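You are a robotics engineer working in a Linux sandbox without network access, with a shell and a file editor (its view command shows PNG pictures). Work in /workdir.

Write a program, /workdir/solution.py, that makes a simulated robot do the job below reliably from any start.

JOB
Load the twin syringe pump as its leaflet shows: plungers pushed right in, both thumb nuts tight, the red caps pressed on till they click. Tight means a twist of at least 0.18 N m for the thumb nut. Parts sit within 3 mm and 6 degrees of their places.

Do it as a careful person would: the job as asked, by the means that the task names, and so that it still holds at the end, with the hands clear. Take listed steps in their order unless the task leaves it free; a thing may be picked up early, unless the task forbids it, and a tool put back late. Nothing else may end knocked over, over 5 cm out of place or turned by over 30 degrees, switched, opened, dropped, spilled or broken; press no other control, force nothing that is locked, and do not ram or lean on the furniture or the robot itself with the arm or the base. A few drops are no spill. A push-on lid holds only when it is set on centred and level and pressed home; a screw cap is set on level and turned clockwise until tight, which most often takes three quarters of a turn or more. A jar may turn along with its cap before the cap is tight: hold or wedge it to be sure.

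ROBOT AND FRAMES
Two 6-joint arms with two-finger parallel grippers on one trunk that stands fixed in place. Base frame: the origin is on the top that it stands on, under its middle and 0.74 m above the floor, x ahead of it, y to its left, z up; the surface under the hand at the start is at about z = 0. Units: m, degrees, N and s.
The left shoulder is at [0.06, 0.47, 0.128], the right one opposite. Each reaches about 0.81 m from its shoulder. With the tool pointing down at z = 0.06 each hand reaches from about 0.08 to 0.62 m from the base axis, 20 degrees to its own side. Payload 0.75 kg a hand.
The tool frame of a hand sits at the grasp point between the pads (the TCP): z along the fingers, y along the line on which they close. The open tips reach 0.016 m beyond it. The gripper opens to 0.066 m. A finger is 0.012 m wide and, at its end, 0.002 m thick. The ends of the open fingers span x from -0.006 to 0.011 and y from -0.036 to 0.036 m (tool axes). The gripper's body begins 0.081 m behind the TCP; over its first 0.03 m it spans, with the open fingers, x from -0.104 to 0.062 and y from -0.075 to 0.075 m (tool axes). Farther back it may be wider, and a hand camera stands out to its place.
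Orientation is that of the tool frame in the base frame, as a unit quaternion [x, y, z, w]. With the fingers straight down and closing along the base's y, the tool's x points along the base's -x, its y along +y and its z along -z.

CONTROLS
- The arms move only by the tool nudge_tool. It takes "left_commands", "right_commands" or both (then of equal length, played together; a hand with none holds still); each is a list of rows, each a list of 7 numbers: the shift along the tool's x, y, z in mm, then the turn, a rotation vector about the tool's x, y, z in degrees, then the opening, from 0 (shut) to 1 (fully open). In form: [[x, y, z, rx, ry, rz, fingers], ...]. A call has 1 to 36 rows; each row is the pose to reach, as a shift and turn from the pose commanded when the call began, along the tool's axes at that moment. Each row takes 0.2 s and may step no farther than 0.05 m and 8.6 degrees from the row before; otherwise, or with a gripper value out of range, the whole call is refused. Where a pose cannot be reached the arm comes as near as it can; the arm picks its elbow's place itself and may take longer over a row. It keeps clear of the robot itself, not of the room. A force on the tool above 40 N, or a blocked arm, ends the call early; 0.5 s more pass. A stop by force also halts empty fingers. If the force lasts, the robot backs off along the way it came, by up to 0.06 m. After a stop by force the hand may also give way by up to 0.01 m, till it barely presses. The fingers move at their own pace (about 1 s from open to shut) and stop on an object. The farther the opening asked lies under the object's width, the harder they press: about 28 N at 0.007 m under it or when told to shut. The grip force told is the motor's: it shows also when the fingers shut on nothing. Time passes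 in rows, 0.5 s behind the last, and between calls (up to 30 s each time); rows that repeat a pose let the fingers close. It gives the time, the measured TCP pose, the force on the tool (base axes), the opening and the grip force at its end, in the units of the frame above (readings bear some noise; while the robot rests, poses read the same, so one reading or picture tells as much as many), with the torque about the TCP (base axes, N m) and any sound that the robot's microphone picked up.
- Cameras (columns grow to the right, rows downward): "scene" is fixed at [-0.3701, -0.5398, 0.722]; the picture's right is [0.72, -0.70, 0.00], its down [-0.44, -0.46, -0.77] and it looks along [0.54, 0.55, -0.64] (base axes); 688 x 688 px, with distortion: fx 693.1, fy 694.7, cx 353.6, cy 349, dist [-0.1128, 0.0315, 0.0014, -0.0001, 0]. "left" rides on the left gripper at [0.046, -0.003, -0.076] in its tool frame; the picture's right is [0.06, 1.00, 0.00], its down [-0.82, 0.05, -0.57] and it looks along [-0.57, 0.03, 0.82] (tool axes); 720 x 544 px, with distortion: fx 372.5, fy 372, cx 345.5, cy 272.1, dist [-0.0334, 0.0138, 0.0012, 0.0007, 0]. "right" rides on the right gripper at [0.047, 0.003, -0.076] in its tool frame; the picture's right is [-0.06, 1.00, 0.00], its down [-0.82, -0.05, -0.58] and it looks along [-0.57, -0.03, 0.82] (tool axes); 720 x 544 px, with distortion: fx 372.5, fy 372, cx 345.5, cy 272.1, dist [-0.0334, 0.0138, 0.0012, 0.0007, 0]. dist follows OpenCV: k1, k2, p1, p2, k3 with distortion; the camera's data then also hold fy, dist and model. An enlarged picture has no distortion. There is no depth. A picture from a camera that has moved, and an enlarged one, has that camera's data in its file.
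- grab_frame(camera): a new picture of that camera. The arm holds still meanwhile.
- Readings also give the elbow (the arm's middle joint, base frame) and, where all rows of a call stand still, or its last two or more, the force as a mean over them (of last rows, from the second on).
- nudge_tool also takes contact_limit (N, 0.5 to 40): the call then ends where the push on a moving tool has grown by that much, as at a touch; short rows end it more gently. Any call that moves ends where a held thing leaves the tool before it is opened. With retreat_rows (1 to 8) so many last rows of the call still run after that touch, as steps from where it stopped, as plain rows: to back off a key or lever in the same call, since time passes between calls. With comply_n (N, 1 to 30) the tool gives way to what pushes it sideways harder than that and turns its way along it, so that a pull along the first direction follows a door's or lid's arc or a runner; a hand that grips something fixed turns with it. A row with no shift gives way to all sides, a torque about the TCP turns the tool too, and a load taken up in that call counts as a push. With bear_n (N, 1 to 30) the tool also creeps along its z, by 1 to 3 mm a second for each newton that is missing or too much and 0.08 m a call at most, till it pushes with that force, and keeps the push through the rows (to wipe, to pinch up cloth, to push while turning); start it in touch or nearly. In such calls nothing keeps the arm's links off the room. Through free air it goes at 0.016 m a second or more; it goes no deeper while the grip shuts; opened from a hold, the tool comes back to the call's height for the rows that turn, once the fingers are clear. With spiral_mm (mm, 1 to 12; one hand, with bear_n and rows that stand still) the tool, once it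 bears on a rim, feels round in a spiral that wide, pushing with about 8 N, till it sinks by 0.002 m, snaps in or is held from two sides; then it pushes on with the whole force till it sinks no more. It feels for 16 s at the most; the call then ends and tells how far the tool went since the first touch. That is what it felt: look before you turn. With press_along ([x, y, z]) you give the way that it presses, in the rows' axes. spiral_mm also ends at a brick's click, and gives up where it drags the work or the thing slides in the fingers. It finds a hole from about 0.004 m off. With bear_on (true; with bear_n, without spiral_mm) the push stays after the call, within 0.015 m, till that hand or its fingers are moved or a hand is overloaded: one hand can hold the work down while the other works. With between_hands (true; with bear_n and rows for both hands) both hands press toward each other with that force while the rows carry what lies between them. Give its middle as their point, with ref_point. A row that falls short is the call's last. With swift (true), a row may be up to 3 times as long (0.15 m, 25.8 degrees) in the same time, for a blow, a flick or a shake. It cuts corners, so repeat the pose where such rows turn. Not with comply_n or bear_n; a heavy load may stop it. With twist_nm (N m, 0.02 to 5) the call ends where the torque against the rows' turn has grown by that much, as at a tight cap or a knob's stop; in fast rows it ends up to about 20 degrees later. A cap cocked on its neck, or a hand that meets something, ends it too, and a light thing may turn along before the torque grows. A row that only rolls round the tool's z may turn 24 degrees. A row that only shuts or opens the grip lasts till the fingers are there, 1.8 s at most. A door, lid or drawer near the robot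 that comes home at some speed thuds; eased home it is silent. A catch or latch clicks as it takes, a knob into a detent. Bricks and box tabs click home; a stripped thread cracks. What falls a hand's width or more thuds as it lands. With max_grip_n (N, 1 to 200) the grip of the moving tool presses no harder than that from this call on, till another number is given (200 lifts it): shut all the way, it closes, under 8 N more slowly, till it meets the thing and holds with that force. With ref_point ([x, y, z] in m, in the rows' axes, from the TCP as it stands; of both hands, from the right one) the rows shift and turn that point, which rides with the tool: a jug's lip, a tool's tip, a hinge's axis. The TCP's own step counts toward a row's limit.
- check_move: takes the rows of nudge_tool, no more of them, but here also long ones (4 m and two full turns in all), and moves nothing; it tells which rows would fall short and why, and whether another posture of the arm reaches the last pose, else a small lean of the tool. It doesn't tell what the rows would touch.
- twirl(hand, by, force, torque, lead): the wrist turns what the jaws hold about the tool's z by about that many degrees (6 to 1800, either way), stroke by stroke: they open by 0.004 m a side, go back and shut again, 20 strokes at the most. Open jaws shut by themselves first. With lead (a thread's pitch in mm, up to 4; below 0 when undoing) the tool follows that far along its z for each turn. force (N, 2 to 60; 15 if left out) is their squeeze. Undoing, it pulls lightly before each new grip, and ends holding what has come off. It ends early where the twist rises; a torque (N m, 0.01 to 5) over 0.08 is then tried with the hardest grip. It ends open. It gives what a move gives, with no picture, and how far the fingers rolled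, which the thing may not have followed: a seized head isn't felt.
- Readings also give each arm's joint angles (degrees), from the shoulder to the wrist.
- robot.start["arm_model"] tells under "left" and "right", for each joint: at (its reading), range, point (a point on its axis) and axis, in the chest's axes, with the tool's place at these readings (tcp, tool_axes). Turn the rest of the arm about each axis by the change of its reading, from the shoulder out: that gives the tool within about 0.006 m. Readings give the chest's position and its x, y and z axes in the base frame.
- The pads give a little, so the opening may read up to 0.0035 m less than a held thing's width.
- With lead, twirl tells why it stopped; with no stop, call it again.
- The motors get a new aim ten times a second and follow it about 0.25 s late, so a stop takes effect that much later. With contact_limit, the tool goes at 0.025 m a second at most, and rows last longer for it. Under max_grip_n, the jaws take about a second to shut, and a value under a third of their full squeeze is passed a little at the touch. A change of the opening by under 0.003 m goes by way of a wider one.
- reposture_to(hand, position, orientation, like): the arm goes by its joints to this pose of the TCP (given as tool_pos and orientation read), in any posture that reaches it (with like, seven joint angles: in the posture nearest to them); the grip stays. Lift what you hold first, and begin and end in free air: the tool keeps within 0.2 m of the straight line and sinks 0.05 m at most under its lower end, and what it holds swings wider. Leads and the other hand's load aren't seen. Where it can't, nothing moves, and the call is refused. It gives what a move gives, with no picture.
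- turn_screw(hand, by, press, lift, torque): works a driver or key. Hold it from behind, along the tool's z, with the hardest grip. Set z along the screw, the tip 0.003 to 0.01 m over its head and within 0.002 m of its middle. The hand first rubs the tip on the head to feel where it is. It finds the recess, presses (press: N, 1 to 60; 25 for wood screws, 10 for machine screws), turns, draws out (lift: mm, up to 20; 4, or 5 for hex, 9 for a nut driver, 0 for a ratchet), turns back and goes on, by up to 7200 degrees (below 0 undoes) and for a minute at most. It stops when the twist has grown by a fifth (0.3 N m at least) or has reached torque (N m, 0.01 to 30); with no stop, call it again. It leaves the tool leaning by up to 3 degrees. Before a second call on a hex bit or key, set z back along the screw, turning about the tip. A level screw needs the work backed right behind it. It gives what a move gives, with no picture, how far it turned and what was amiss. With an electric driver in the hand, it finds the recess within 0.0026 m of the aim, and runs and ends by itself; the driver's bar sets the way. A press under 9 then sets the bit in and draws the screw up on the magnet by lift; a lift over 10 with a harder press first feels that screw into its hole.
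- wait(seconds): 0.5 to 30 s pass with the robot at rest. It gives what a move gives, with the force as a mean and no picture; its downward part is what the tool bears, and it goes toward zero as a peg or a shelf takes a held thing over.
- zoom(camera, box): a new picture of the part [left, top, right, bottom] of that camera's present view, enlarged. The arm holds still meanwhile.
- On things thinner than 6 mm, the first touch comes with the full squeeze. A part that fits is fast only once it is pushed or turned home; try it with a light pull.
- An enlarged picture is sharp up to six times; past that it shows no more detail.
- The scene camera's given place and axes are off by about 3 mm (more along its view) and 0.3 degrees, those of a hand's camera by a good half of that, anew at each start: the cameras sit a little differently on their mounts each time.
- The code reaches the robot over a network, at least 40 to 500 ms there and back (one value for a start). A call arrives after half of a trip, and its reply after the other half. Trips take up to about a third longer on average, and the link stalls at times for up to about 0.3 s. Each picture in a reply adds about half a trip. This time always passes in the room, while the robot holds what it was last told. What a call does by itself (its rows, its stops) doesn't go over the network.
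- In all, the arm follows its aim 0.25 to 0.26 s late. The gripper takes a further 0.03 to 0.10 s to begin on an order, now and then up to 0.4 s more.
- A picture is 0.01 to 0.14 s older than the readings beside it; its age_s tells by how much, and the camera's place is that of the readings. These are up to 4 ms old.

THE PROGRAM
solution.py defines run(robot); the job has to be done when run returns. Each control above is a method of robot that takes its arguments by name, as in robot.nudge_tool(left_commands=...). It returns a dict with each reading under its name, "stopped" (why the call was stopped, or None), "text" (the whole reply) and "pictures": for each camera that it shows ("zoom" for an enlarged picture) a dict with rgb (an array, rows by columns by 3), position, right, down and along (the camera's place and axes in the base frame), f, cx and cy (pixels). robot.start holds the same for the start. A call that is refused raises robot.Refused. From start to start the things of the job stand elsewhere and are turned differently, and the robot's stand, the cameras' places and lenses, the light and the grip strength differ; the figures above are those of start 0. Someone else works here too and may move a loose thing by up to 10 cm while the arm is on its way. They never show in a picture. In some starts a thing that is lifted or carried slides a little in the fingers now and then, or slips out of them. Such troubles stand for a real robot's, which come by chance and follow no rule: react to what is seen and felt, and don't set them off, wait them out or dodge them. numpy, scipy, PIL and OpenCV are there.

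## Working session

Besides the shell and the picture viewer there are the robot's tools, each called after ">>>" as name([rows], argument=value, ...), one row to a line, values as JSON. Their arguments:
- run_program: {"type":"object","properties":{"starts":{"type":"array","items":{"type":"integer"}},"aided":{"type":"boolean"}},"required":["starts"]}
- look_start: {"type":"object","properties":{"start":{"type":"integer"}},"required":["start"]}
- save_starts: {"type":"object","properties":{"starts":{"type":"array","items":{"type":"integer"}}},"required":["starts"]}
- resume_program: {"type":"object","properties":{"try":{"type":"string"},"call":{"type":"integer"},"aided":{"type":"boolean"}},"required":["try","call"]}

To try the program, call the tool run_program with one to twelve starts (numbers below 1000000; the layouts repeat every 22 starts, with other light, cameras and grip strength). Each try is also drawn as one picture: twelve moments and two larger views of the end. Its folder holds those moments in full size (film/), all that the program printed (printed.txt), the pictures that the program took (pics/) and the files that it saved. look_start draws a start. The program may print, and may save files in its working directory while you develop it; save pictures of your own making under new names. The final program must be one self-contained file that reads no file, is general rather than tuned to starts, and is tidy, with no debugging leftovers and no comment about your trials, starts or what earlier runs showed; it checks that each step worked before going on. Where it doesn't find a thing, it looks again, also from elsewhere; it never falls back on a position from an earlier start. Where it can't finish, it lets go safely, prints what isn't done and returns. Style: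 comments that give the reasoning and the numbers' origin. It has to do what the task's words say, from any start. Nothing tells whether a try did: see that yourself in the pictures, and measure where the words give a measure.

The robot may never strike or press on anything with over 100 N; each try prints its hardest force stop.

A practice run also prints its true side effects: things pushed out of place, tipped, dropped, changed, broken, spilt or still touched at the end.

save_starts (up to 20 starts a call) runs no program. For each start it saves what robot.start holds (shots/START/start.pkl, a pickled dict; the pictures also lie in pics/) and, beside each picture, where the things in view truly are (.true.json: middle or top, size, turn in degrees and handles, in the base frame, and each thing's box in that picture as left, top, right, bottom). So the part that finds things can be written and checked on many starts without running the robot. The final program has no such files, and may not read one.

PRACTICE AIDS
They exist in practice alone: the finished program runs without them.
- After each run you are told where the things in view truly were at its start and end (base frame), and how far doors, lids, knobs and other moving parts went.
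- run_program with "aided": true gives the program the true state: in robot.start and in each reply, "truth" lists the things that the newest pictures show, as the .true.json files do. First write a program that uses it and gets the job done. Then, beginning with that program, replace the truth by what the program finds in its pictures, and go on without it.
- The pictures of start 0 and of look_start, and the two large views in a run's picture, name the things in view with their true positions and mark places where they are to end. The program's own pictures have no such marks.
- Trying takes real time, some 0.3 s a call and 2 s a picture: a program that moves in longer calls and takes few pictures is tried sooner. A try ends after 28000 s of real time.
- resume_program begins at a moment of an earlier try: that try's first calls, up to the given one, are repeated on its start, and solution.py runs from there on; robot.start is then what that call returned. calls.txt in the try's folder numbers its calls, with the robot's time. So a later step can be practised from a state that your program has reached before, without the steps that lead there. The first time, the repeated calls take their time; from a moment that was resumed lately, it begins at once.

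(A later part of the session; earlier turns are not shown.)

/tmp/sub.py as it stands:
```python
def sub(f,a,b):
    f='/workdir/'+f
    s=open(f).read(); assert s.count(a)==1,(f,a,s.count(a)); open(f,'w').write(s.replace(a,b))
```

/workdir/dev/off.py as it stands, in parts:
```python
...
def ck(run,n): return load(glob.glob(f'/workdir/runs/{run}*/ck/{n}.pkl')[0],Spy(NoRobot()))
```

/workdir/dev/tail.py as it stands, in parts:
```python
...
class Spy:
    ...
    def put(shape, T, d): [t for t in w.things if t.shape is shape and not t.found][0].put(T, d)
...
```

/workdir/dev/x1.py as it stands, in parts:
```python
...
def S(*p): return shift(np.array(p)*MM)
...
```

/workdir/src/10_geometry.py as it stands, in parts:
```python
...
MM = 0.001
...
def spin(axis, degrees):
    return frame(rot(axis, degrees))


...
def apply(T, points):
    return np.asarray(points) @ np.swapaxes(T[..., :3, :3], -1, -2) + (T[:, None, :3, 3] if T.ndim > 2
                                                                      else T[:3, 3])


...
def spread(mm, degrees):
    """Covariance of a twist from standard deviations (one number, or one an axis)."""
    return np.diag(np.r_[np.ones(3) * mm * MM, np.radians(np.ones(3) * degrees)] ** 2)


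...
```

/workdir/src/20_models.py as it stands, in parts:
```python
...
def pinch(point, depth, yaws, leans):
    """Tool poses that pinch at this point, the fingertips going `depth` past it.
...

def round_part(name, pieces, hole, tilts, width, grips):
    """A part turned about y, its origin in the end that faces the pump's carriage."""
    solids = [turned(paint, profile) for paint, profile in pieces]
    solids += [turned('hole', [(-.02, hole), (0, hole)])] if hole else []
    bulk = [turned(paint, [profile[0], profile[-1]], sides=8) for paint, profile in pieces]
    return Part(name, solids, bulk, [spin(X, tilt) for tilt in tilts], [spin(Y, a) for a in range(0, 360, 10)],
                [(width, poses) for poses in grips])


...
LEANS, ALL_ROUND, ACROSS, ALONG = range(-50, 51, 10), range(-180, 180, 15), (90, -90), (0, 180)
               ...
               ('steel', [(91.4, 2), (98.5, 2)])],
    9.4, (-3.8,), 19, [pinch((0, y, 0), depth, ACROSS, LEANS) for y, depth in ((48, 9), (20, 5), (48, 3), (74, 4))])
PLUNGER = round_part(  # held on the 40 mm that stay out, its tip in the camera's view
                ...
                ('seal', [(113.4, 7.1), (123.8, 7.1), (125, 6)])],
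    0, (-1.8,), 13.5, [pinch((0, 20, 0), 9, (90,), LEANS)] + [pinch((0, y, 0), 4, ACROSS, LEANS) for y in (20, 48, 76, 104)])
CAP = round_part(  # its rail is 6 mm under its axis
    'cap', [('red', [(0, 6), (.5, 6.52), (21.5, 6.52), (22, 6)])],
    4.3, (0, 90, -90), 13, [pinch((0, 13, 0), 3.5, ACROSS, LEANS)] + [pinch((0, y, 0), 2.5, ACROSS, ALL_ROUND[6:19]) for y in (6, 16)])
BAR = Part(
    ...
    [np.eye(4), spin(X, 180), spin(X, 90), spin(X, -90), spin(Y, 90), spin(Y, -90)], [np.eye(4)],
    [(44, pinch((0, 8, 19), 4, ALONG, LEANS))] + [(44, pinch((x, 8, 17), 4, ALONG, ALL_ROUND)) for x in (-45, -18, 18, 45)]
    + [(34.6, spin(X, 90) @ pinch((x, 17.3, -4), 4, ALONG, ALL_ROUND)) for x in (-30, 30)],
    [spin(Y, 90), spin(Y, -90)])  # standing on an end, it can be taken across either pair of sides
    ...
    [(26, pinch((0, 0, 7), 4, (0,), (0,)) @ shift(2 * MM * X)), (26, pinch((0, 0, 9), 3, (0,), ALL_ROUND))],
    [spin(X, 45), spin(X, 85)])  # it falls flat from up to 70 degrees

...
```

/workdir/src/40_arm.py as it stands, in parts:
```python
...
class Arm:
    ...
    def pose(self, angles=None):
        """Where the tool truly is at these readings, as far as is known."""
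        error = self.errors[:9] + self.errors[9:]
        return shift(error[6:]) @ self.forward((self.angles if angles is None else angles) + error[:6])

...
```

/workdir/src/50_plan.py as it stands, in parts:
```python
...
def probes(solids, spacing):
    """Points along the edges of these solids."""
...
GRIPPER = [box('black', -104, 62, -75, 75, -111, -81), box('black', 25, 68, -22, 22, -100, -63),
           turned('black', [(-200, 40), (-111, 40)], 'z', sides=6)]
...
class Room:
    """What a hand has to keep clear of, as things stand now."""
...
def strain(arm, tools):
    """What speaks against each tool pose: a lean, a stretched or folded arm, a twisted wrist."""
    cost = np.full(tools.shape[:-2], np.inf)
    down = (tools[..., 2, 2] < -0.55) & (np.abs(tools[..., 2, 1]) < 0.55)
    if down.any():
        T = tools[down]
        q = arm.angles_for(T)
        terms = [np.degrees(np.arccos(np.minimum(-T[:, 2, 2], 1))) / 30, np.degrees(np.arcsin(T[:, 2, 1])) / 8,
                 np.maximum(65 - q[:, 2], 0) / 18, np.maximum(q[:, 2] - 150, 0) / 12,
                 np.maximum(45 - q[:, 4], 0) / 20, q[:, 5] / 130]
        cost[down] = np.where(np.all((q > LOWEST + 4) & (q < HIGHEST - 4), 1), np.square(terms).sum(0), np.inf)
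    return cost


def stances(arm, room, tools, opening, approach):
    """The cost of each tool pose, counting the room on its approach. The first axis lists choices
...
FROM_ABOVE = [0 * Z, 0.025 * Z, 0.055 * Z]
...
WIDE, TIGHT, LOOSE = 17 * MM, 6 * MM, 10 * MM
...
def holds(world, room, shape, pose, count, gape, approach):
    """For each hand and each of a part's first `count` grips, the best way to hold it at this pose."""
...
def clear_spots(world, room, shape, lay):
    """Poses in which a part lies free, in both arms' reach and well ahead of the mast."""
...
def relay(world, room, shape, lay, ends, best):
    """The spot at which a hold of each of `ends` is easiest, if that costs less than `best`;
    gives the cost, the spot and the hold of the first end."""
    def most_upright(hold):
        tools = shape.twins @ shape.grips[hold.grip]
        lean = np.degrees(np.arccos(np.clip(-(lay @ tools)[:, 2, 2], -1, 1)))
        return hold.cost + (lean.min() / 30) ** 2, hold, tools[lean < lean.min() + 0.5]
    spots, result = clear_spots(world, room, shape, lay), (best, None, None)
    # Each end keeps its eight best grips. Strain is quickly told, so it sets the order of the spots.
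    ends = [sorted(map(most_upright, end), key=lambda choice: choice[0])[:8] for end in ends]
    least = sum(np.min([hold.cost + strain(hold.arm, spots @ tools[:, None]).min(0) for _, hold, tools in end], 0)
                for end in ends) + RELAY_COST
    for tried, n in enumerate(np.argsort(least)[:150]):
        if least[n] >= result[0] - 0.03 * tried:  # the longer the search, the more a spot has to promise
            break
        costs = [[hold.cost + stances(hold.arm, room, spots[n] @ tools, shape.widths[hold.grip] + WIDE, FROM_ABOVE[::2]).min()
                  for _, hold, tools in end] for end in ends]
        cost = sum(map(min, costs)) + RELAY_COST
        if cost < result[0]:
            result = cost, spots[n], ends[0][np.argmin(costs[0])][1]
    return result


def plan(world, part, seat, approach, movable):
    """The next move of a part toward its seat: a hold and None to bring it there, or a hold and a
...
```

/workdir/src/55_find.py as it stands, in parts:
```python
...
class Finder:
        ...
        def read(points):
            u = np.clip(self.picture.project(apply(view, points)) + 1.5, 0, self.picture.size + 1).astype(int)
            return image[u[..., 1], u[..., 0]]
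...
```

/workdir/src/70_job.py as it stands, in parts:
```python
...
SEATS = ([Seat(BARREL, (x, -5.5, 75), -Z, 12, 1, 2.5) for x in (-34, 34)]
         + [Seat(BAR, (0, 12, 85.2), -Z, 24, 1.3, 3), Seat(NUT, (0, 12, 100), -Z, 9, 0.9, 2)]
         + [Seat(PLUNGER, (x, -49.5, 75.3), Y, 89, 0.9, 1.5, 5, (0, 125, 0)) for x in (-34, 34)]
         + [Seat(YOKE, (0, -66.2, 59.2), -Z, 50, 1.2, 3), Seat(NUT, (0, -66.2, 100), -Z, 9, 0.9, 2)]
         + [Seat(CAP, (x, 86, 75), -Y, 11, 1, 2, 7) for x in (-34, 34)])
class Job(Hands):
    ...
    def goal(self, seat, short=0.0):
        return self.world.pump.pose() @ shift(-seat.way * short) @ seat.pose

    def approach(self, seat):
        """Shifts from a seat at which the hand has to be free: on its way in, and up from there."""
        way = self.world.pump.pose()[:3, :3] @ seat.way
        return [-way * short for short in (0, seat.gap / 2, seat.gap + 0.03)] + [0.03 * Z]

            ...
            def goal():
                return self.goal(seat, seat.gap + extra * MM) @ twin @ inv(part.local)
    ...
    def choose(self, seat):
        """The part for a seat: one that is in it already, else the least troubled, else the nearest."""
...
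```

```bash
cd /workdir && cat dev/tail.py dev/x1.py dev/x3.py dev/off.py dev/r.py dev/m.py dev/sub.py; cat /tmp/t.py; ls runs | tail -30
```

```text
# ======================================================================= DEV TAIL
import sys, os, time, pickle
sys.path.insert(0, '/workdir/dev')
np.set_printoptions(precision=1, suppress=True, linewidth=170)
DEV = dict(calls=0, pic=0, t0=time.time(), fit=None, quiet=False)
def say(*a):
    with open('log.txt', 'a') as o: print('[%d]' % DEV['calls'], *a, file=o)
class Spy:
    def __init__(s, robot): s._r = robot; s.start = robot.start; s.Refused = robot.Refused
    def __getattr__(s, n):
        f = getattr(s._r, n)
        def g(**k):
            r = f(**k); DEV['calls'] += 1; DEV['last'] = r
            with open('replies.txt', 'a') as o: o.write('--- %d %s %s\n%s\n' % (DEV['calls'], n, {a: b for a, b in k.items() if 'commands' not in a}, r['text']))
            if r.get('stopped'): say('STOPPED', n, r['stopped'])
            for l in r['text'].split('\n'):
                if 'sound' in l or 'heard' in l: say('SOUND', l)
            return r
        return g
def draw(fit, gap=3):
    pic = fit.picture; im = pic.rgb.copy(); im[pic.hidden > 0] = im[pic.hidden > 0] // 4 * 3 + np.uint8([20, 0, 20])
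    try:
        e = Edges(pic, fit.placed(), list(range(len(fit.things))), gap); u, _ = fit.linearise(e)
        for p, s in zip(u, e.signed): cv2.circle(im, tuple(np.round(p).astype(int)), 0, (255, 0, 255) if s else (0, 255, 255), 1)
    except Exception as x: pass
    return im
U6 = np.r_[1e3, 1e3, 1e3, 57.3, 57.3, 57.3]
_fit, _match, _picture = World.fit, World.match, World.picture
def fit_(s, *a, **k):
    r = _fit(s, *a, **k); DEV['fit'] = r[0]; DEV['fits'].append((r[0], [t.name for t in a[2]])); return r
def picture_(s, eye, *a, **k):
    p = _picture(s, eye, *a, **k); os.makedirs('v', exist_ok=True)
    DEV['shot'] = DEV['last']['pictures']['zoom']
    return p
def match_(s, picture, eye, things, *a, **k):
    DEV['fits'] = []; t = time.time(); b = {x: inv(eye.pose()) @ x.pose() for x in s.known()}; e0 = eye.pose()
    seen = _match(s, picture, eye, things, *a, **k)
    txt = ' | '.join(' '.join('%s %.2f/%d' % (n[:5], f.support[i], f.count[i]) for i, n in enumerate(names)) for f, names in DEV['fits'])
    say('look', eye.name, txt, 'cam', step_between(e0, eye.pose()) * U6, '%.1fs' % (time.time() - t))
    if DEV['fits']: cv2.imwrite('v/%04d.jpg' % DEV['calls'], draw(DEV['fit'])[..., ::-1], [cv2.IMWRITE_JPEG_QUALITY, 92])
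    with open('v/%04d.pkl' % DEV['calls'], 'wb') as o:
        sh = {k: v for k, v in DEV['shot'].items() if k != 'rgb'}
        pickle.dump(dict(shot=sh, jpg=cv2.imencode('.jpg', picture.rgb[..., ::-1], [cv2.IMWRITE_JPEG_QUALITY, 97, cv2.IMWRITE_JPEG_SAMPLING_FACTOR, cv2.IMWRITE_JPEG_SAMPLING_FACTOR_444])[1], eye=eye.name, cam=eye.pose(), mount=eye.local,
            opening=eye.parent.opening if eye.parent else None, angles=eye.parent.angles if eye.parent else None,
            things=[(x.name, inv(eye.pose()) @ x.pose(), b.get(x), x in seen, x.parent.name if x.parent else None) for x in s.known()]), o)
    return seen
DEV['fits'] = []
World.fit, World.match, World.picture = fit_, match_, picture_
SHAPES = {k: v for k, v in globals().items() if isinstance(v, Shape)}
CLASSES = {k: v for k, v in globals().items() if isinstance(v, type) and v.__module__ == Shape.__module__}
def save(job, tag):
    class P(pickle.Pickler):
        def persistent_id(s, o):
            if isinstance(o, Spy): return 'robot'
            if isinstance(o, Shape): return [k for k, v in SHAPES.items() if v is o][0]
            if isinstance(o, type) and CLASSES.get(o.__name__) is o: return 'class ' + o.__name__
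    os.makedirs('ck', exist_ok=True)
    w = job.world
    for a in w.arms: a.reply = {k: v for k, v in a.reply.items() if k != 'pictures'}
    with open('ck/%d.pkl' % DEV['calls'], 'wb') as o: P(o).dump((job, {k: v for k, v in w.robot.start.items()} if not os.path.exists('ck/start') else None))
    if not os.path.exists('ck/start'): open('ck/start', 'w').write(str(DEV['calls']))
    say('CHECKPOINT', tag)
def load(path, robot):
    class U(pickle.Unpickler):
        def persistent_load(s, k): return robot if k == 'robot' else CLASSES[k[6:]] if k.startswith('class ') else SHAPES[k]
    d = os.path.dirname(path)
    robot.start = U(open(d + '/' + open(d + '/start').read() + '.pkl', 'rb')).load()[1]
    DEV['calls'] = int(os.path.basename(path)[:-4])
    job = U(open(path, 'rb')).load()[0]
    for o, d in [(job, dict(troubled=None, troubles=collections.Counter())), (job.world, dict(decoys=[], mat_end=job.world.pump.middle()[1] - .62))] + [(a, dict(width=None, source=None)) for a in job.world.arms]:
        for k, v in d.items():
            if not hasattr(o, k): setattr(o, k, v)
    return job
def truth_init(w, tr):
    def put(shape, T, d): [t for t in w.things if t.shape is shape and not t.found][0].put(T, d)
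    bs = [np.array(t['centre']) for t in tr if t['name'] == 'syringe barrel']
    for t in tr:
        c = np.array(t['centre']); n = t['name']
        if n == 'syringe pump': put(PUMP, shift(c * [1, 1, 0] + [0, 0, .007]), spread([1, 1, .1], [.05, .05, .3]))
        if n == 'syringe barrel': put(BARREL, shift(c - [0, .0495, 0]), spread([1, 1, 1], [1, .1, 1]))
        if n == 'plunger': put(PLUNGER, shift(c - [0, .0625, 0]), spread([1, 1, 1], [1, .1, 1]))
        if n == 'tip cap': put(CAP, shift(c - [0, .011, 0]), spread([1, 1, 1], [1, .1, 1]))
        if n == 'thumb nut': put(NUT, shift(c - [0, 0, .007]), spread(1, [1 + t['tilt'], 1 + t['tilt'], .1]))
        if n == 'clamp bar': put(BAR, frame(rot(Z, t['yaw'] + 90), c - [0, 0, .0045]), spread(1, 1 + t['tilt']))
        if n == 'pusher yoke': put(YOKE, frame(rot(Z, t['yaw'] + 90), c) @ shift([0, -.007, -.0175]), spread(1, 1 + t['tilt']))
    put(BOARD, shift(np.mean(bs, 0) * [1, 1, 0] + [.055, -.091, 0]), spread([2, 2, .1], [.05, .05, 1.5]))

_send=Arm.send
def send_(s,aims,**k):
    aims=list(aims); b=(s.aim,s.angles); r=_send(s,aims,**k)
    w=np.r_[s.reply[s.name+'_force'],s.reply[s.name+'_ft_torque']]
    with open('joints.pkl','ab') as o: pickle.dump(dict(call=DEV['calls'],arm=s.name,aim0=b[0],q0=b[1],aims=np.array(aims),q=s.angles,tau=-np.degrees(s.jacobian(np.zeros(3)).T@w),load=s.load and s.load.name,stop=r,tag=DEV.get('tag')),o)
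    return r
Arm.send=send_
def status(job,thing,tag=''):
    T=inv(job.world.pump.pose())@thing.pose(); say('  ==',tag,thing.name,T[:3,3]*1e3,'y',T[:3,1]*57.3,'z',T[:3,2]*57.3)
def S(*p): return shift(np.array(p)*MM)
def begin(robot):
    job=Job(Spy(robot)); job.survey(); return job
def snap(job,eye,points,closest):
    job.world.match(job.world.picture(eye,points,closest),eye,[])
_run=run; _step=Job.step
def step_(s):
    save(s,'seat %d %s'%(len(s.done),SEATS[len(s.done)].shape.name)); _step(s)
Job.step=step_
def run(robot):
    try: _run(Spy(robot))
    except Exception:
        import traceback; say('CRASH',traceback.format_exc()); raise
    say('END')
import glob,os
os.environ['OMP_NUM_THREADS']='1'
for f in sorted(glob.glob('/workdir/src/[0-9]*.py'))+['/workdir/dev/tail.py','/workdir/dev/x1.py']: exec(compile(open(f).read(),f,'exec'))
say=print
class NoRobot: start=None; Refused=Exception
def ck(run,n): return load(glob.glob(f'/workdir/runs/{run}*/ck/{n}.pkl')[0],Spy(NoRobot()))
import sys,glob,re
for d in sorted(glob.glob('/workdir/runs/%s*'%sys.argv[1])):
    L=open(d+'/log.txt').read().split('\n'); out=[]
    for l in L:
        if 'CHECKPOINT' in l: out.append('\n  '+re.sub('CHECKPOINT seat ','',l))
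        elif '== released' in l: w=l.split(); k=[i for i,x in enumerate(w) if re.match(r'-?\d+\.\d',x)]; out.append('ok(%.1f,%.1f)'%(float(w[k[0]]),float(w[k[1]])))
        elif '== pushed' in l: w=l.split(); out.append('p%s/%s'%(w[-3],w[-1]))
        elif ' held ' in l: out.append('H')
        elif 'stroke' in l: out.append('s')
        elif 'SOUND' in l: out.append('<%s>'%l.split('heard:')[-1].strip())
        elif 'TROUBLE' in l or 'STOPPED' in l or 'CRASH' in l or 'END' in l: out.append(l[:150])
    print(d.split('/')[-1],' '.join(out))
    p=open(d+'/printed.txt').read().strip()
    if p: print('   PRINTED',p[-500:].replace('\n',' | '))
# m.py cols scale RUN:id RUN:id[r] ...
import sys,glob,cv2,pickle
sys.path.insert(0,'/workdir/dev')
from sheet import sheet
ims=[];ids=[]
for a in sys.argv[3:]:
    r,i=a.split(':'); d=sorted(glob.glob('/workdir/runs/'+r+'*'))[-1]; raw=i.endswith('r'); i=int(i.rstrip('r'))
    import os
    raw=raw or not os.path.exists(f'{d}/v/{i:04d}.jpg')
    ims.append((cv2.imdecode(pickle.load(open(f'{d}/v/{i:04d}.pkl','rb'))['jpg'],1) if raw else cv2.imread(f'{d}/v/{i:04d}.jpg'))[...,::-1]); ids.append(i)
sheet(ims,int(sys.argv[1]),'/tmp/a.png',float(sys.argv[2]),ids)
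def sub(f,a,b):
    f='/workdir/'+f
    s=open(f).read(); assert s.count(a)==1,(f,a,s.count(a)); open(f,'w').write(s.replace(a,b))
exec(open('/workdir/dev/off.py').read())
job=ck('033_start1',117); w=job.world
for k in (2,3,4,6,7,8):
    seat=SEATS[k]; t=time.time(); plan(w,job.choose(seat),job.goal(seat),job.approach(seat),True); print('%.1fs'%(time.time()-t))
seat=SEATS[2]; bar=w.known(BAR)[0]
bar.put(S(174,-22,0)@spin(Z,-7)@BAR.rests[0],spread(1,1)); t=time.time(); print(plan(w,bar,job.goal(seat),job.approach(seat),True)[0],time.time()-t)
for k in (2,3,6,8):
    seat=SEATS[k]; p=job.choose(seat); old=p.pose()
    for r,rest in enumerate(p.shape.rests):
        p.put(S(200,-300,9.7)@spin(Z,30)@rest,spread(1,1)); t=time.time(); h=plan(w,p,job.goal(seat),job.approach(seat),True)[0]; print('   rest',r,h is not None,'%.1fs'%(time.time()-t))
    p.put(old,spread(1,1))
014_start4
014_start5
014_start6
014_start7
014_start8
014_start9
015_start0
016_start0
017_start0
018_start0
019_start0
020_start0
021_start0
022_start0
023_start0
024_start0
025_start0
026_start0
027_start0
028_start0
029_start0
030_start0
031_start0
032_start0
033_start1
033_start2
034_start3
034_start4
034_start5
034_start6
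```

```bash
cd /workdir && time python /tmp/t.py 2>&1 | tail -50
```

```text
plan clamp bar cost 5.0 right grip 3 gape 0.017 lay [0] [ 104.5 -117.2   23.8]
2.9s
plan thumb nut cost 3.3 right grip 0 gape 0.017 lay [0] [310.  -0.   0.]
0.7s
plan plunger cost 1.4 right grip 6 gape 0.017 lay [0] False
0.5s
plan yoke cost 3.6 right grip 16 gape 0.017 lay [0] [302.  -0.   0.]
1.3s
plan thumb nut cost 0.9 right grip 0 gape 0.017 lay [0] False
0.2s
plan cap cost 4.1 right grip 5 gape 0.017 lay [0] [310. -11.   6.]
2.0s
None 0.6443250179290771
plan clamp bar cost 4.6 right grip 5 gape 0.017 lay [0] [310.  -0.   0.]
   rest 0 True 3.0s
   rest 1 False 2.0s
plan thumb nut cost 3.3 right grip 0 gape 0.017 lay [0] [310.  -0.   0.]
   rest 0 True 0.5s
plan thumb nut cost 4.4 right grip 17 gape 0.006 lay [1] [307.5 -44.3   9.2]
   rest 1 True 2.1s
   rest 2 False 3.5s
plan yoke cost 1.1 right grip 6 gape 0.017 lay [0] False
   rest 0 True 0.3s
plan yoke cost 8.7 right grip 163 gape 0.006 lay [2] [261.   38.3  52. ]
   rest 1 True 3.9s
   rest 2 False 3.4s
plan yoke cost 9.2 right grip 223 gape 0.006 lay [2] [297.3  -8.   52. ]
   rest 3 True 4.0s
plan yoke cost 5.2 right grip 9 gape 0.017 lay [0] False
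   rest 4 True 1.3s
plan yoke cost 3.0 right grip 124 gape 0.006 lay [2] [325.6  -9.   52. ]
   rest 5 True 6.6s
plan cap cost 3.9 right grip 5 gape 0.017 lay [0] [310. -11.   6.]
   rest 0 True 1.7s
   rest 1 False 23.1s
   rest 2 False 24.4s
real	1m29.131s
user	1m28.386s
sys	0m0.506s
```

View /workdir/start0/pics/000_scene.png

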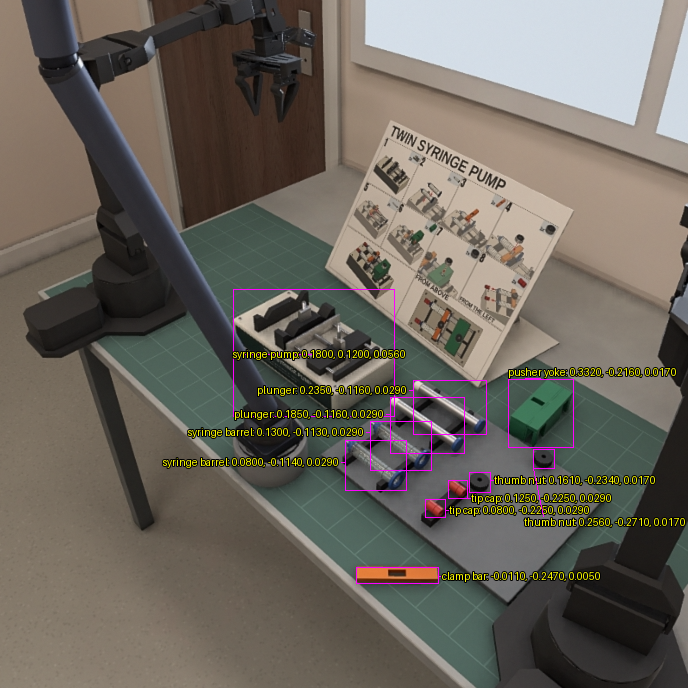

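```bash
cd /workdir && cat > /tmp/t2.py <<'E'
exec(open('/workdir/dev/off.py').read())
job=ck('033_start1',117); w=job.world
for k,r in ((2,1),(3,2),(6,2),(8,1)):
    seat=SEATS[k]; p=job.choose(seat); old=p.pose(); shape=p.shape
    p.put(S(200,-300,9.7)@spin(Z,30)@shape.rests[r],spread(1,1)); room=Room(w,p)
    takes=holds(w,room,shape,p.pose(),len(shape.grips),TIGHT,FROM_ABOVE)
    print(shape.name,r,'takes',[(h.arm.name[0],int(h.grip),round(h.cost,1)) for h in takes][:60])
    for lay in shape.lays:
        out=[]
        for h in takes:
            tools=lay@shape.twins@shape.grips[h.grip]; i=tools[:,2,2].argmin()
            out.append((round(float(np.degrees(np.arccos(-tools[i,2,2])))),round(float(tools[i,2,1]),2),int(h.grip)))
        print('   lay',sorted(set(out))[:8], len(clear_spots(w,room,shape,lay)))
    p.put(old,spread(1,1))
E
time python /tmp/t2.py
```

```text
clamp bar 1 takes [('r', 67, np.float64(1.8)), ('r', 68, np.float64(1.0)), ('r', 69, np.float64(0.5)), ('r', 70, np.float64(0.1)), ('r', 71, np.float64(0.0)), ('r', 72, np.float64(0.3)), ('r', 73, np.float64(1.2)), ('r', 74, np.float64(3.2)), ('r', 78, np.float64(1.8)), ('r', 79, np.float64(1.0)), ('r', 80, np.float64(0.5)), ('r', 81, np.float64(0.1)), ('r', 82, np.float64(0.0)), ('r', 83, np.float64(0.3)), ('r', 84, np.float64(1.5)), ('r', 90, np.float64(1.0)), ('r', 91, np.float64(0.5)), ('r', 92, np.float64(0.1)), ('r', 93, np.float64(0.0)), ('r', 94, np.float64(0.3)), ('r', 95, np.float64(1.2)), ('r', 96, np.float64(3.1)), ('r', 97, np.float64(5.1)), ('r', 100, np.float64(2.1)), ('r', 101, np.float64(1.0)), ('r', 102, np.float64(0.5)), ('r', 103, np.float64(0.1)), ('r', 104, np.float64(0.0)), ('r', 105, np.float64(0.4)), ('r', 106, np.float64(1.9))]
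   lay [(90, -1.0, 78), (90, -1.0, 79), (90, -1.0, 80), (90, -1.0, 81), (90, -1.0, 82), (90, -1.0, 83), (90, -1.0, 84), (90, -1.0, 100)] 168
   lay [(40, -0.64, 82), (40, -0.64, 104), (40, 0.64, 71), (40, 0.64, 93), (41, -0.64, 81), (41, -0.64, 83), (41, -0.64, 103), (41, -0.64, 105)] 164
   lay [(40, -0.64, 82), (40, -0.64, 104), (40, 0.64, 71), (40, 0.64, 93), (41, -0.64, 81), (41, -0.64, 83), (41, -0.64, 103), (41, -0.64, 105)] 164
thumb nut 2 takes [('r', 1, np.float64(0.3)), ('r', 2, np.float64(1.0)), ('r', 3, np.float64(2.3)), ('r', 4, np.float64(4.2)), ('r', 22, np.float64(2.4)), ('r', 23, np.float64(1.2)), ('r', 24, np.float64(0.5))]
   lay [(135, 0.0, 4), (135, 0.0, 22), (150, 0.0, 3), (150, 0.0, 23), (165, 0.0, 2), (165, 0.0, 24), (180, 0.0, 1)] 48
   lay [(90, 0.0, 4), (90, -0.0, 22), (105, 0.0, 3), (105, -0.0, 23), (120, 0.0, 2), (120, -0.0, 24), (135, -0.18, 1)] 576
   lay [(50, 0.0, 4), (50, -0.0, 22), (65, 0.0, 3), (65, -0.0, 23), (80, 0.0, 2), (80, -0.0, 24), (95, 0.0, 1)] 608
yoke 2 takes [('r', 214, np.float64(1.4)), ('r', 238, np.float64(0.0)), ('r', 239, np.float64(0.7)), ('r', 259, np.float64(3.1)), ('r', 260, np.float64(1.0)), ('r', 261, np.float64(0.3)), ('r', 262, np.float64(1.6)), ('r', 284, np.float64(3.4)), ('r', 285, np.float64(1.8)), ('r', 286, np.float64(0.0)), ('r', 287, np.float64(0.5)), ('r', 288, np.float64(2.8)), ('r', 308, np.float64(1.0)), ('r', 309, np.float64(0.3))]
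   lay [(90, -1.0, 238), (90, -1.0, 239), (90, -1.0, 259), (90, -1.0, 260), (90, -1.0, 261), (90, -1.0, 286), (90, -1.0, 287), (90, -1.0, 288)] 58
   lay [(60, 0.0, 284), (60, 0.0, 288), (75, 0.0, 239), (75, 0.0, 285), (75, 0.0, 287), (90, 0.0, 214), (90, 0.0, 238), (90, 0.0, 262)] 294
   lay [(45, -0.0, 259), (60, -0.0, 260), (60, -0.0, 308), (75, -0.0, 261), (75, -0.0, 309), (90, 0.0, 214), (90, -0.0, 238), (90, 0.0, 262)] 294
cap 1 takes [('r', 0, np.float64(2.9)), ('r', 1, np.float64(4.1)), ('r', 21, np.float64(1.8)), ('r', 22, np.float64(0.0)), ('r', 23, np.float64(0.6)), ('r', 24, np.float64(1.9)), ('r', 25, np.float64(3.7)), ('r', 44, np.float64(2.3)), ('r', 45, np.float64(1.0)), ('r', 46, np.float64(0.3)), ('r', 47, np.float64(0.0)), ('r', 48, np.float64(0.0)), ('r', 49, np.float64(0.5)), ('r', 50, np.float64(1.8)), ('r', 51, np.float64(3.5)), ('r', 70, np.float64(2.3)), ('r', 71, np.float64(1.0)), ('r', 72, np.float64(0.3)), ('r', 73, np.float64(0.0))]
   lay [(40, 0.0, 1), (45, 0.0, 25), (45, 0.0, 44), (45, 0.0, 51), (45, 0.0, 70), (50, 0.0, 0), (50, 0.0, 21), (60, 0.0, 24)] 616
real	0m9.213s
user	0m8.890s
sys	0m0.312s
```

```bash
cd /workdir && cat > /tmp/e.py <<'E'
exec(open('/workdir/dev/sub.py').read())
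sub('src/50_plan.py',"down = (tools[..., 2, 2] < -0.55) & (np.abs(tools[..., 2, 1]) < 0.55)","down = (tools[..., 2, 2] < -0.45) & (np.abs(tools[..., 2, 1]) < 0.66)")
sub('src/50_plan.py',"""        lean = np.degrees(np.arccos(np.clip(-(lay @ tools)[:, 2, 2], -1, 1)))
        return""","""        lean = np.degrees(np.arccos(np.clip(-(lay @ tools)[:, 2, 2], -1, 1)))
        lean += 1000 * (apply(lay @ tools, probes(GRIPPER[:2], 1))[..., 2].min(1) < 6 * MM)  # on the table
        return""")
sub('src/50_plan.py',"""    least = sum(np.min(""","""    if max(end[0][0] for end in ends) > 1000:
        return result
    least = sum(np.min(""")
sub('src/50_plan.py',"""        lean += 1000 * (apply(lay @ tools, probes(GRIPPER[:2], 1))[..., 2].min(1) < 6 * MM)  # on the table
        return hold.cost + (lean.min() / 30) ** 2, hold, tools[lean < lean.min() + 0.5]""",
"""        lean[apply(lay @ tools, GRIPPER[0].corners)[..., 2].min(1) < 6 * MM] = np.inf  # it would touch the table
        return hold.cost + (lean.min() / 30) ** 2, hold, tools[lean <= lean.min() + 0.5]""")
sub('src/50_plan.py',"if max(end[0][0] for end in ends) > 1000:","if np.isinf([end[0][0] for end in ends]).any():")
sub('src/20_models.py',"[spin(X, 45), spin(X, 85)])","[spin(X, 45), spin(X, 100)])")
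sub('src/20_models.py',"ALONG, ALL_ROUND)) for x in (-30, 30)]","ALONG, ALL_ROUND)) for x in (-45, -18, 18, 45)]")
sub('src/20_models.py',"def round_part(name, pieces, hole, tilts, width, grips):","def round_part(name, pieces, hole, tilts, grips, halfway=()):")
sub('src/20_models.py',"""                [(width, poses) for poses in grips])""","""                grips, halfway)""")
sub('src/20_models.py',"9.4, (-3.8,), 19, [pinch((0, y, 0), depth, ACROSS, LEANS) for y, depth","9.4, (-3.8,), [(19, pinch((0, y, 0), depth, ACROSS, LEANS)) for y, depth")
sub('src/20_models.py',"0, (-1.8,), 13.5, [pinch((0, 20, 0), 9, (90,), LEANS)] + [pinch((0, y, 0), 4, ACROSS, LEANS) for y in (20, 48, 76, 104)])",
"0, (-1.8,), [(13.5, pinch((0, 20, 0), 9, (90,), LEANS))]\n    + [(13.5, pinch((0, y, 0), 4, ACROSS, LEANS)) for y in (20, 48, 76, 104)])")
sub('src/20_models.py',"4.3, (0, 90, -90), 13, [pinch((0, 13, 0), 3.5, ACROSS, LEANS)] + [pinch((0, y, 0), 2.5, ACROSS, ALL_ROUND[6:19]) for y in (6, 16)])",
"""4.3, (0, 90, -90), [(13, pinch((0, 13, 0), 3.5, ACROSS, LEANS)), (22, pinch((0, 11, 0), 2.5, ALONG, (0,)))]
    + [(13, pinch((0, y, 0), 2.5, ACROSS, ALL_ROUND[6:19])) for y in (6, 16)],
    [spin(X, 40), spin(X, -40)])  # it falls flat from up to 60 degrees""")
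E
python /tmp/e.py && time python /tmp/t.py 2>&1 | tail -50
```

```text
plan clamp bar cost 5.0 right grip 3 gape 0.017 lay [0] [ 104.5 -117.2   23.8]
3.5s
plan thumb nut cost 3.3 right grip 0 gape 0.017 lay [0] [310.  -0.   0.]
0.8s
plan plunger cost 1.4 right grip 6 gape 0.017 lay [0] False
0.4s
plan yoke cost 3.6 right grip 16 gape 0.017 lay [0] [302.  -0.   0.]
1.1s
plan thumb nut cost 0.9 right grip 0 gape 0.017 lay [0] False
0.2s
plan cap cost 4.1 right grip 5 gape 0.017 lay [0] [310. -11.   6.]
2.1s
None 0.7525303363800049
plan clamp bar cost 4.6 right grip 5 gape 0.017 lay [0] [310.  -0.   0.]
   rest 0 True 3.1s
   rest 1 False 10.3s
plan thumb nut cost 3.3 right grip 0 gape 0.017 lay [0] [310.  -0.   0.]
   rest 0 True 0.6s
plan thumb nut cost 4.4 right grip 17 gape 0.006 lay [1] [307.5 -44.3   9.2]
   rest 1 True 2.9s
plan thumb nut cost 8.1 right grip 22 gape 0.006 lay [2] [318.1 -80.   15.2]
   rest 2 True 4.0s
plan yoke cost 1.1 right grip 6 gape 0.017 lay [0] False
   rest 0 True 0.3s
plan yoke cost 8.7 right grip 163 gape 0.006 lay [2] [261.   38.3  52. ]
   rest 1 True 5.8s
plan yoke cost 10.6 right grip 288 gape 0.006 lay [1] [312.3 -92.   52. ]
   rest 2 True 2.4s
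plan yoke cost 9.8 right grip 276 gape 0.006 lay [1] [ 277.7 -108.    52. ]
   rest 3 True 2.6s
plan yoke cost 5.2 right grip 9 gape 0.017 lay [0] False
   rest 4 True 1.3s
plan yoke cost 3.0 right grip 124 gape 0.006 lay [2] [325.6  -9.   52. ]
   rest 5 True 5.6s
plan cap cost 3.9 right grip 5 gape 0.017 lay [0] [310. -11.   6.]
   rest 0 True 2.2s
plan cap cost 4.5 right grip 73 gape 0.006 lay [1] [329.2  27.3   4.6]
   rest 1 True 29.0s
plan cap cost 4.5 right grip 34 gape 0.006 lay [2] [320.8  12.7  18.7]
   rest 2 True 27.6s
real	1m47.764s
user	1m47.114s
sys	0m0.550s
```

```bash
cd /workdir && cat > /tmp/e.py <<'E'
exec(open('/workdir/dev/sub.py').read())
sub('src/50_plan.py',"""        costs = [[hold.cost + stances(hold.arm, room, spots[n] @ tools, shape.widths[hold.grip] + WIDE, FROM_ABOVE[::2]).min()
                  for _, hold, tools in end] for end in ends]""","""        costs = [[hold.cost + stances(hold.arm, room, spots[n] @ tools, shape.widths[hold.grip] + gape, FROM_ABOVE[::2]).min()
                  for _, hold, tools in end] for end, gape in zip(ends, (LOOSE, WIDE))]""")
E
python /tmp/e.py && cat > /tmp/t2.py <<'E'
exec(open('/workdir/dev/off.py').read())
job=ck('033_start1',117); w=job.world
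for k,r in ((2,1),):
    seat=SEATS[k]; p=job.choose(seat); old=p.pose(); shape=p.shape
    p.put(S(200,-300,9.7)@spin(Z,30)@shape.rests[r],spread(1,1)); t=time.time(); print(plan(w,p,job.goal(seat),job.approach(seat),True)[0] is not None,time.time()-t)
E
python /tmp/t2.py; ./build.sh dev/x1.py dev/x3.py
```

```text
False 14.31186580657959
```

>>> run_program(starts=[1,5,6,7])

```text
start 1: the program ran to its end; ended at 3036 s after 1612 calls; force stops 1, the hardest at 47 N; side effects: none; picture: runs/035_start1/film.png
truly, at the start (base frame, m): syringe pump middle [0.18, 0.12, 0.056], turned -90.0 degrees; syringe barrel middle [0.08, -0.114, 0.029], turned -96.0 degrees; plunger middle [0.185, -0.117, 0.029], turned -102.0 degrees; syringe barrel middle [0.13, -0.114, 0.029], turned -94.0 degrees; plunger middle [0.235, -0.117, 0.029], turned -87.0 degrees; clamp bar middle [0.065, -0.335, 0.015], turned 134.0 degrees; pusher yoke middle [0.221, -0.421, 0.017], turned 69.0 degrees; tip cap middle [0.08, -0.225, 0.029], turned 0.0 degrees; thumb nut middle [0.168, -0.226, 0.017], turned -76.0 degrees; tip cap middle [0.125, -0.225, 0.029], turned 0.0 degrees; thumb nut middle [0.326, -0.27, 0.007], turned 10.0 degrees; green collection tube middle [0.399, -0.552, 0.043], turned -90.0 degrees; red collection tube middle [0.355, -0.552, 0.043], turned -90.0 degrees; vacuum gauge middle [0.449, -0.552, 0.03], turned -90.0 degrees; extraction cartridge middle [0.399, -0.6, 0.043], turned -90.0 degrees; blue collection tube middle [0.311, -0.552, 0.043], turned -90.0 degrees
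truly, at the end (base frame, m): syringe pump middle [0.18, 0.121, 0.056], turned -90.0 degrees; syringe barrel middle [0.214, 0.166, 0.082], turned -180.0 degrees; plunger middle [0.146, 0.135, 0.081], turned -95.0 degrees; syringe barrel middle [0.146, 0.166, 0.082], turned -91.0 degrees; plunger middle [0.214, 0.135, 0.081], turned -179.0 degrees; clamp bar middle [0.18, 0.133, 0.096], turned 91.0 degrees; pusher yoke middle [0.217, -0.092, 0.042], turned -1.0 degrees; tip cap middle [0.08, -0.224, 0.029], turned 0.0 degrees; thumb nut middle [0.18, 0.133, 0.107], turned -135.0 degrees; tip cap middle [0.125, -0.224, 0.029], turned 0.0 degrees; thumb nut middle [0.326, -0.27, 0.007], turned 10.0 degrees; blue collection tube middle [0.311, -0.552, 0.043], turned -90.0 degrees; red collection tube middle [0.355, -0.552, 0.043], turned -90.0 degrees; yellow collection tube middle [0.267, -0.552, 0.043], turned -90.0 degrees; extraction cartridge middle [0.313, -0.599, 0.043], turned -90.0 degrees; extraction cartridge middle [0.355, -0.598, 0.043], turned -90.0 degrees
trying again: the left arm was stopped on its way: stopped in row 13 (left hand): the held thing left the tool; the commanded pose is now the measured one
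trying again: the yoke does not go into its place
trying again: the yoke does not go into its place
trying again: the yoke does not go into its place
trying again: the yoke does not go into its place
trying again: the yoke does not go into its place
trying again: the yoke does not go into its place
giving up: the yoke does not go into its place
not done: yoke
not done: thumb nut
not done: cap
not done: cap

start 5: the program ran to its end; ended at 1666 s after 862 calls; force stops 0; side effects: none; picture: runs/035_start5/film.png
truly, at the start (base frame, m): syringe pump middle [0.18, 0.22, 0.056], turned -90.0 degrees; syringe barrel middle [0.09, -0.001, 0.029], turned -96.0 degrees; plunger middle [0.195, -0.005, 0.029], turned -102.0 degrees; syringe barrel middle [0.14, -0.001, 0.029], turned -94.0 degrees; plunger middle [0.245, -0.005, 0.029], turned -86.0 degrees; clamp bar middle [0.086, -0.185, 0.015], turned -47.0 degrees; pusher yoke middle [0.214, -0.33, 0.017], turned 66.0 degrees; tip cap middle [0.089, -0.113, 0.029], turned 0.0 degrees; thumb nut middle [0.194, -0.113, 0.017], turned 90.0 degrees; tip cap middle [0.134, -0.113, 0.029], turned 0.0 degrees; thumb nut middle [0.331, -0.102, 0.007], turned -61.0 degrees; syringe pump leaflet middle [0.467, 0.109, 0.133], turned -90.0 degrees; parts board middle [0.169, -0.093, 0.013], turned -90.0 degrees; blue collection tube middle [0.311, -0.452, 0.043], turned -90.0 degrees; red collection tube middle [0.355, -0.452, 0.043], turned -90.0 degrees; green collection tube middle [0.399, -0.452, 0.043], turned -90.0 degrees
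truly, at the end (base frame, m): syringe pump middle [0.178, 0.224, 0.056], turned -91.0 degrees; syringe barrel middle [0.213, 0.267, 0.082], turned -106.0 degrees; plunger middle [0.144, 0.238, 0.081], turned -178.0 degrees; syringe barrel middle [0.145, 0.269, 0.082], turned -1.0 degrees; plunger middle [0.212, 0.236, 0.081], turned -95.0 degrees; clamp bar middle [0.179, 0.236, 0.096], turned 89.0 degrees; pusher yoke middle [0.177, 0.165, 0.083], turned -91.0 degrees; tip cap middle [0.214, 0.32, 0.082], turned -2.0 degrees; thumb nut middle [0.178, 0.236, 0.107], turned 79.0 degrees; tip cap middle [0.146, 0.322, 0.082], turned -1.0 degrees; thumb nut middle [0.177, 0.158, 0.108], turned -162.0 degrees; extraction cartridge middle [0.313, -0.499, 0.043], turned -90.0 degrees; extraction cartridge middle [0.355, -0.498, 0.043], turned -90.0 degrees; extraction cartridge middle [0.269, -0.499, 0.043], turned -90.0 degrees; blue collection tube middle [0.311, -0.452, 0.043], turned -90.0 degrees; extraction cartridge middle [0.399, -0.5, 0.043], turned -90.0 degrees
trying again: the picture does not show the plunger and the pump as expected

start 6: the program ran to its end; ended at 587 s after 232 calls; force stops 2, the hardest at 46 N; side effects: none; picture: runs/035_start6/film.png
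truly, at the start (base frame, m): syringe pump middle [0.18, 0.12, 0.056], turned -90.0 degrees; syringe barrel middle [0.089, -0.131, 0.029], turned -92.0 degrees; plunger middle [0.194, -0.13, 0.029], turned -81.0 degrees; syringe barrel middle [0.139, -0.129, 0.029], turned -91.0 degrees; plunger middle [0.244, -0.129, 0.029], turned -65.0 degrees; clamp bar middle [-0.01, -0.182, 0.005], turned -76.0 degrees; pusher yoke middle [0.249, -0.395, 0.025], turned 51.0 degrees; tip cap middle [0.092, -0.242, 0.029], turned 2.0 degrees; thumb nut middle [0.189, -0.228, 0.017], turned 13.0 degrees; tip cap middle [0.137, -0.241, 0.029], turned 2.0 degrees; thumb nut middle [0.297, -0.178, 0.007], turned 17.0 degrees; parts board middle [0.171, -0.22, 0.013], turned -88.0 degrees; yellow collection tube middle [0.267, -0.552, 0.043], turned -90.0 degrees; blue collection tube middle [0.311, -0.552, 0.043], turned -90.0 degrees; red collection tube middle [0.355, -0.552, 0.043], turned -90.0 degrees; extraction cartridge middle [0.269, -0.599, 0.043], turned -90.0 degrees
truly, at the end (base frame, m): syringe pump middle [0.18, 0.12, 0.056], turned -90.0 degrees; syringe barrel middle [0.214, 0.163, 0.082], turned 0.0 degrees; plunger middle [0.194, -0.13, 0.029], turned -73.0 degrees; syringe barrel middle [0.146, 0.163, 0.082], turned -171.0 degrees; plunger middle [0.244, -0.129, 0.029], turned -59.0 degrees; clamp bar middle [-0.01, -0.182, 0.005], turned -76.0 degrees; pusher yoke middle [0.249, -0.395, 0.025], turned 51.0 degrees; tip cap middle [0.092, -0.242, 0.029], turned 2.0 degrees; thumb nut middle [0.189, -0.228, 0.017], turned 13.0 degrees; tip cap middle [0.137, -0.241, 0.029], turned 2.0 degrees; thumb nut middle [0.297, -0.178, 0.007], turned 17.0 degrees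; red collection tube middle [0.355, -0.552, 0.043], turned -90.0 degrees; blue collection tube middle [0.311, -0.552, 0.043], turned -90.0 degrees; extraction cartridge middle [0.355, -0.598, 0.043], turned -90.0 degrees; extraction cartridge middle [0.313, -0.599, 0.043], turned -90.0 degrees; green collection tube middle [0.399, -0.552, 0.043], turned -90.0 degrees
trying again: the right arm was stopped: stopped in row 5 (right hand): the force on the tool passed its limit at 43 N (the readings are from after the stop); the commanded pose is now the measured one
trying again: the right arm was stopped: stopped in row 5 (right hand): the force on the tool passed its limit at 46 N (the readings are from after the stop); the commanded pose is now the measured one
trying again: no hand can take the clamp bar as it lies
trying again: no hand can take the clamp bar as it lies
trying again: no hand can take the clamp bar as it lies
trying again: no hand can take the clamp bar as it lies
trying again: no hand can take the clamp bar as it lies
giving up: no hand can take the clamp bar as it lies
not done: clamp bar
not done: thumb nut
not done: plunger
not done: plunger
not done: yoke
not done: thumb nut
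not done: cap
not done: cap

start 7: the program ran to its end; ended at 1250 s after 822 calls; force stops 0; side effects: none; picture: runs/035_start7/film.png
truly, at the start (base frame, m): syringe pump middle [0.18, 0.12, 0.056], turned -90.0 degrees; syringe barrel middle [0.08, -0.114, 0.029], turned -95.0 degrees; plunger middle [0.185, -0.117, 0.029], turned -94.0 degrees; syringe barrel middle [0.13, -0.114, 0.029], turned -93.0 degrees; plunger middle [0.235, -0.117, 0.029], turned -77.0 degrees; clamp bar middle [-0.01, -0.246, 0.005], turned -59.0 degrees; pusher yoke middle [0.33, -0.188, 0.017], turned 88.0 degrees; tip cap middle [0.08, -0.225, 0.029], turned 0.0 degrees; thumb nut middle [0.185, -0.225, 0.017], turned 90.0 degrees; tip cap middle [0.125, -0.225, 0.029], turned 0.0 degrees; thumb nut middle [0.259, -0.26, 0.017], turned 108.0 degrees; syringe pump leaflet middle [0.436, 0.156, 0.133], turned -90.0 degrees; green collection tube middle [0.399, -0.552, 0.043], turned -90.0 degrees; red collection tube middle [0.355, -0.552, 0.043], turned -90.0 degrees; vacuum gauge middle [0.449, -0.552, 0.03], turned -90.0 degrees; blue collection tube middle [0.311, -0.552, 0.043], turned -90.0 degrees
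truly, at the end (base frame, m): syringe pump middle [0.18, 0.119, 0.056], turned -90.0 degrees; syringe barrel middle [0.214, 0.163, 0.082], turned -97.0 degrees; plunger middle [0.146, 0.132, 0.081], turned -91.0 degrees; syringe barrel middle [0.146, 0.163, 0.082], turned -92.0 degrees; plunger middle [0.214, 0.132, 0.081], turned -92.0 degrees; clamp bar middle [0.18, 0.131, 0.096], turned 90.0 degrees; pusher yoke middle [0.179, 0.061, 0.083], turned -90.0 degrees; tip cap middle [0.214, 0.216, 0.082], turned -180.0 degrees; thumb nut middle [0.18, 0.131, 0.107], turned 80.0 degrees; tip cap middle [0.146, 0.216, 0.082], turned 0.0 degrees; thumb nut middle [0.18, 0.053, 0.108], turned 50.0 degrees; blue collection tube middle [0.311, -0.552, 0.043], turned -90.0 degrees; red collection tube middle [0.355, -0.552, 0.043], turned -90.0 degrees; yellow collection tube middle [0.267, -0.552, 0.043], turned -90.0 degrees; extraction cartridge middle [0.313, -0.599, 0.043], turned -90.0 degrees; extraction cartridge middle [0.355, -0.598, 0.043], turned -90.0 degrees
```

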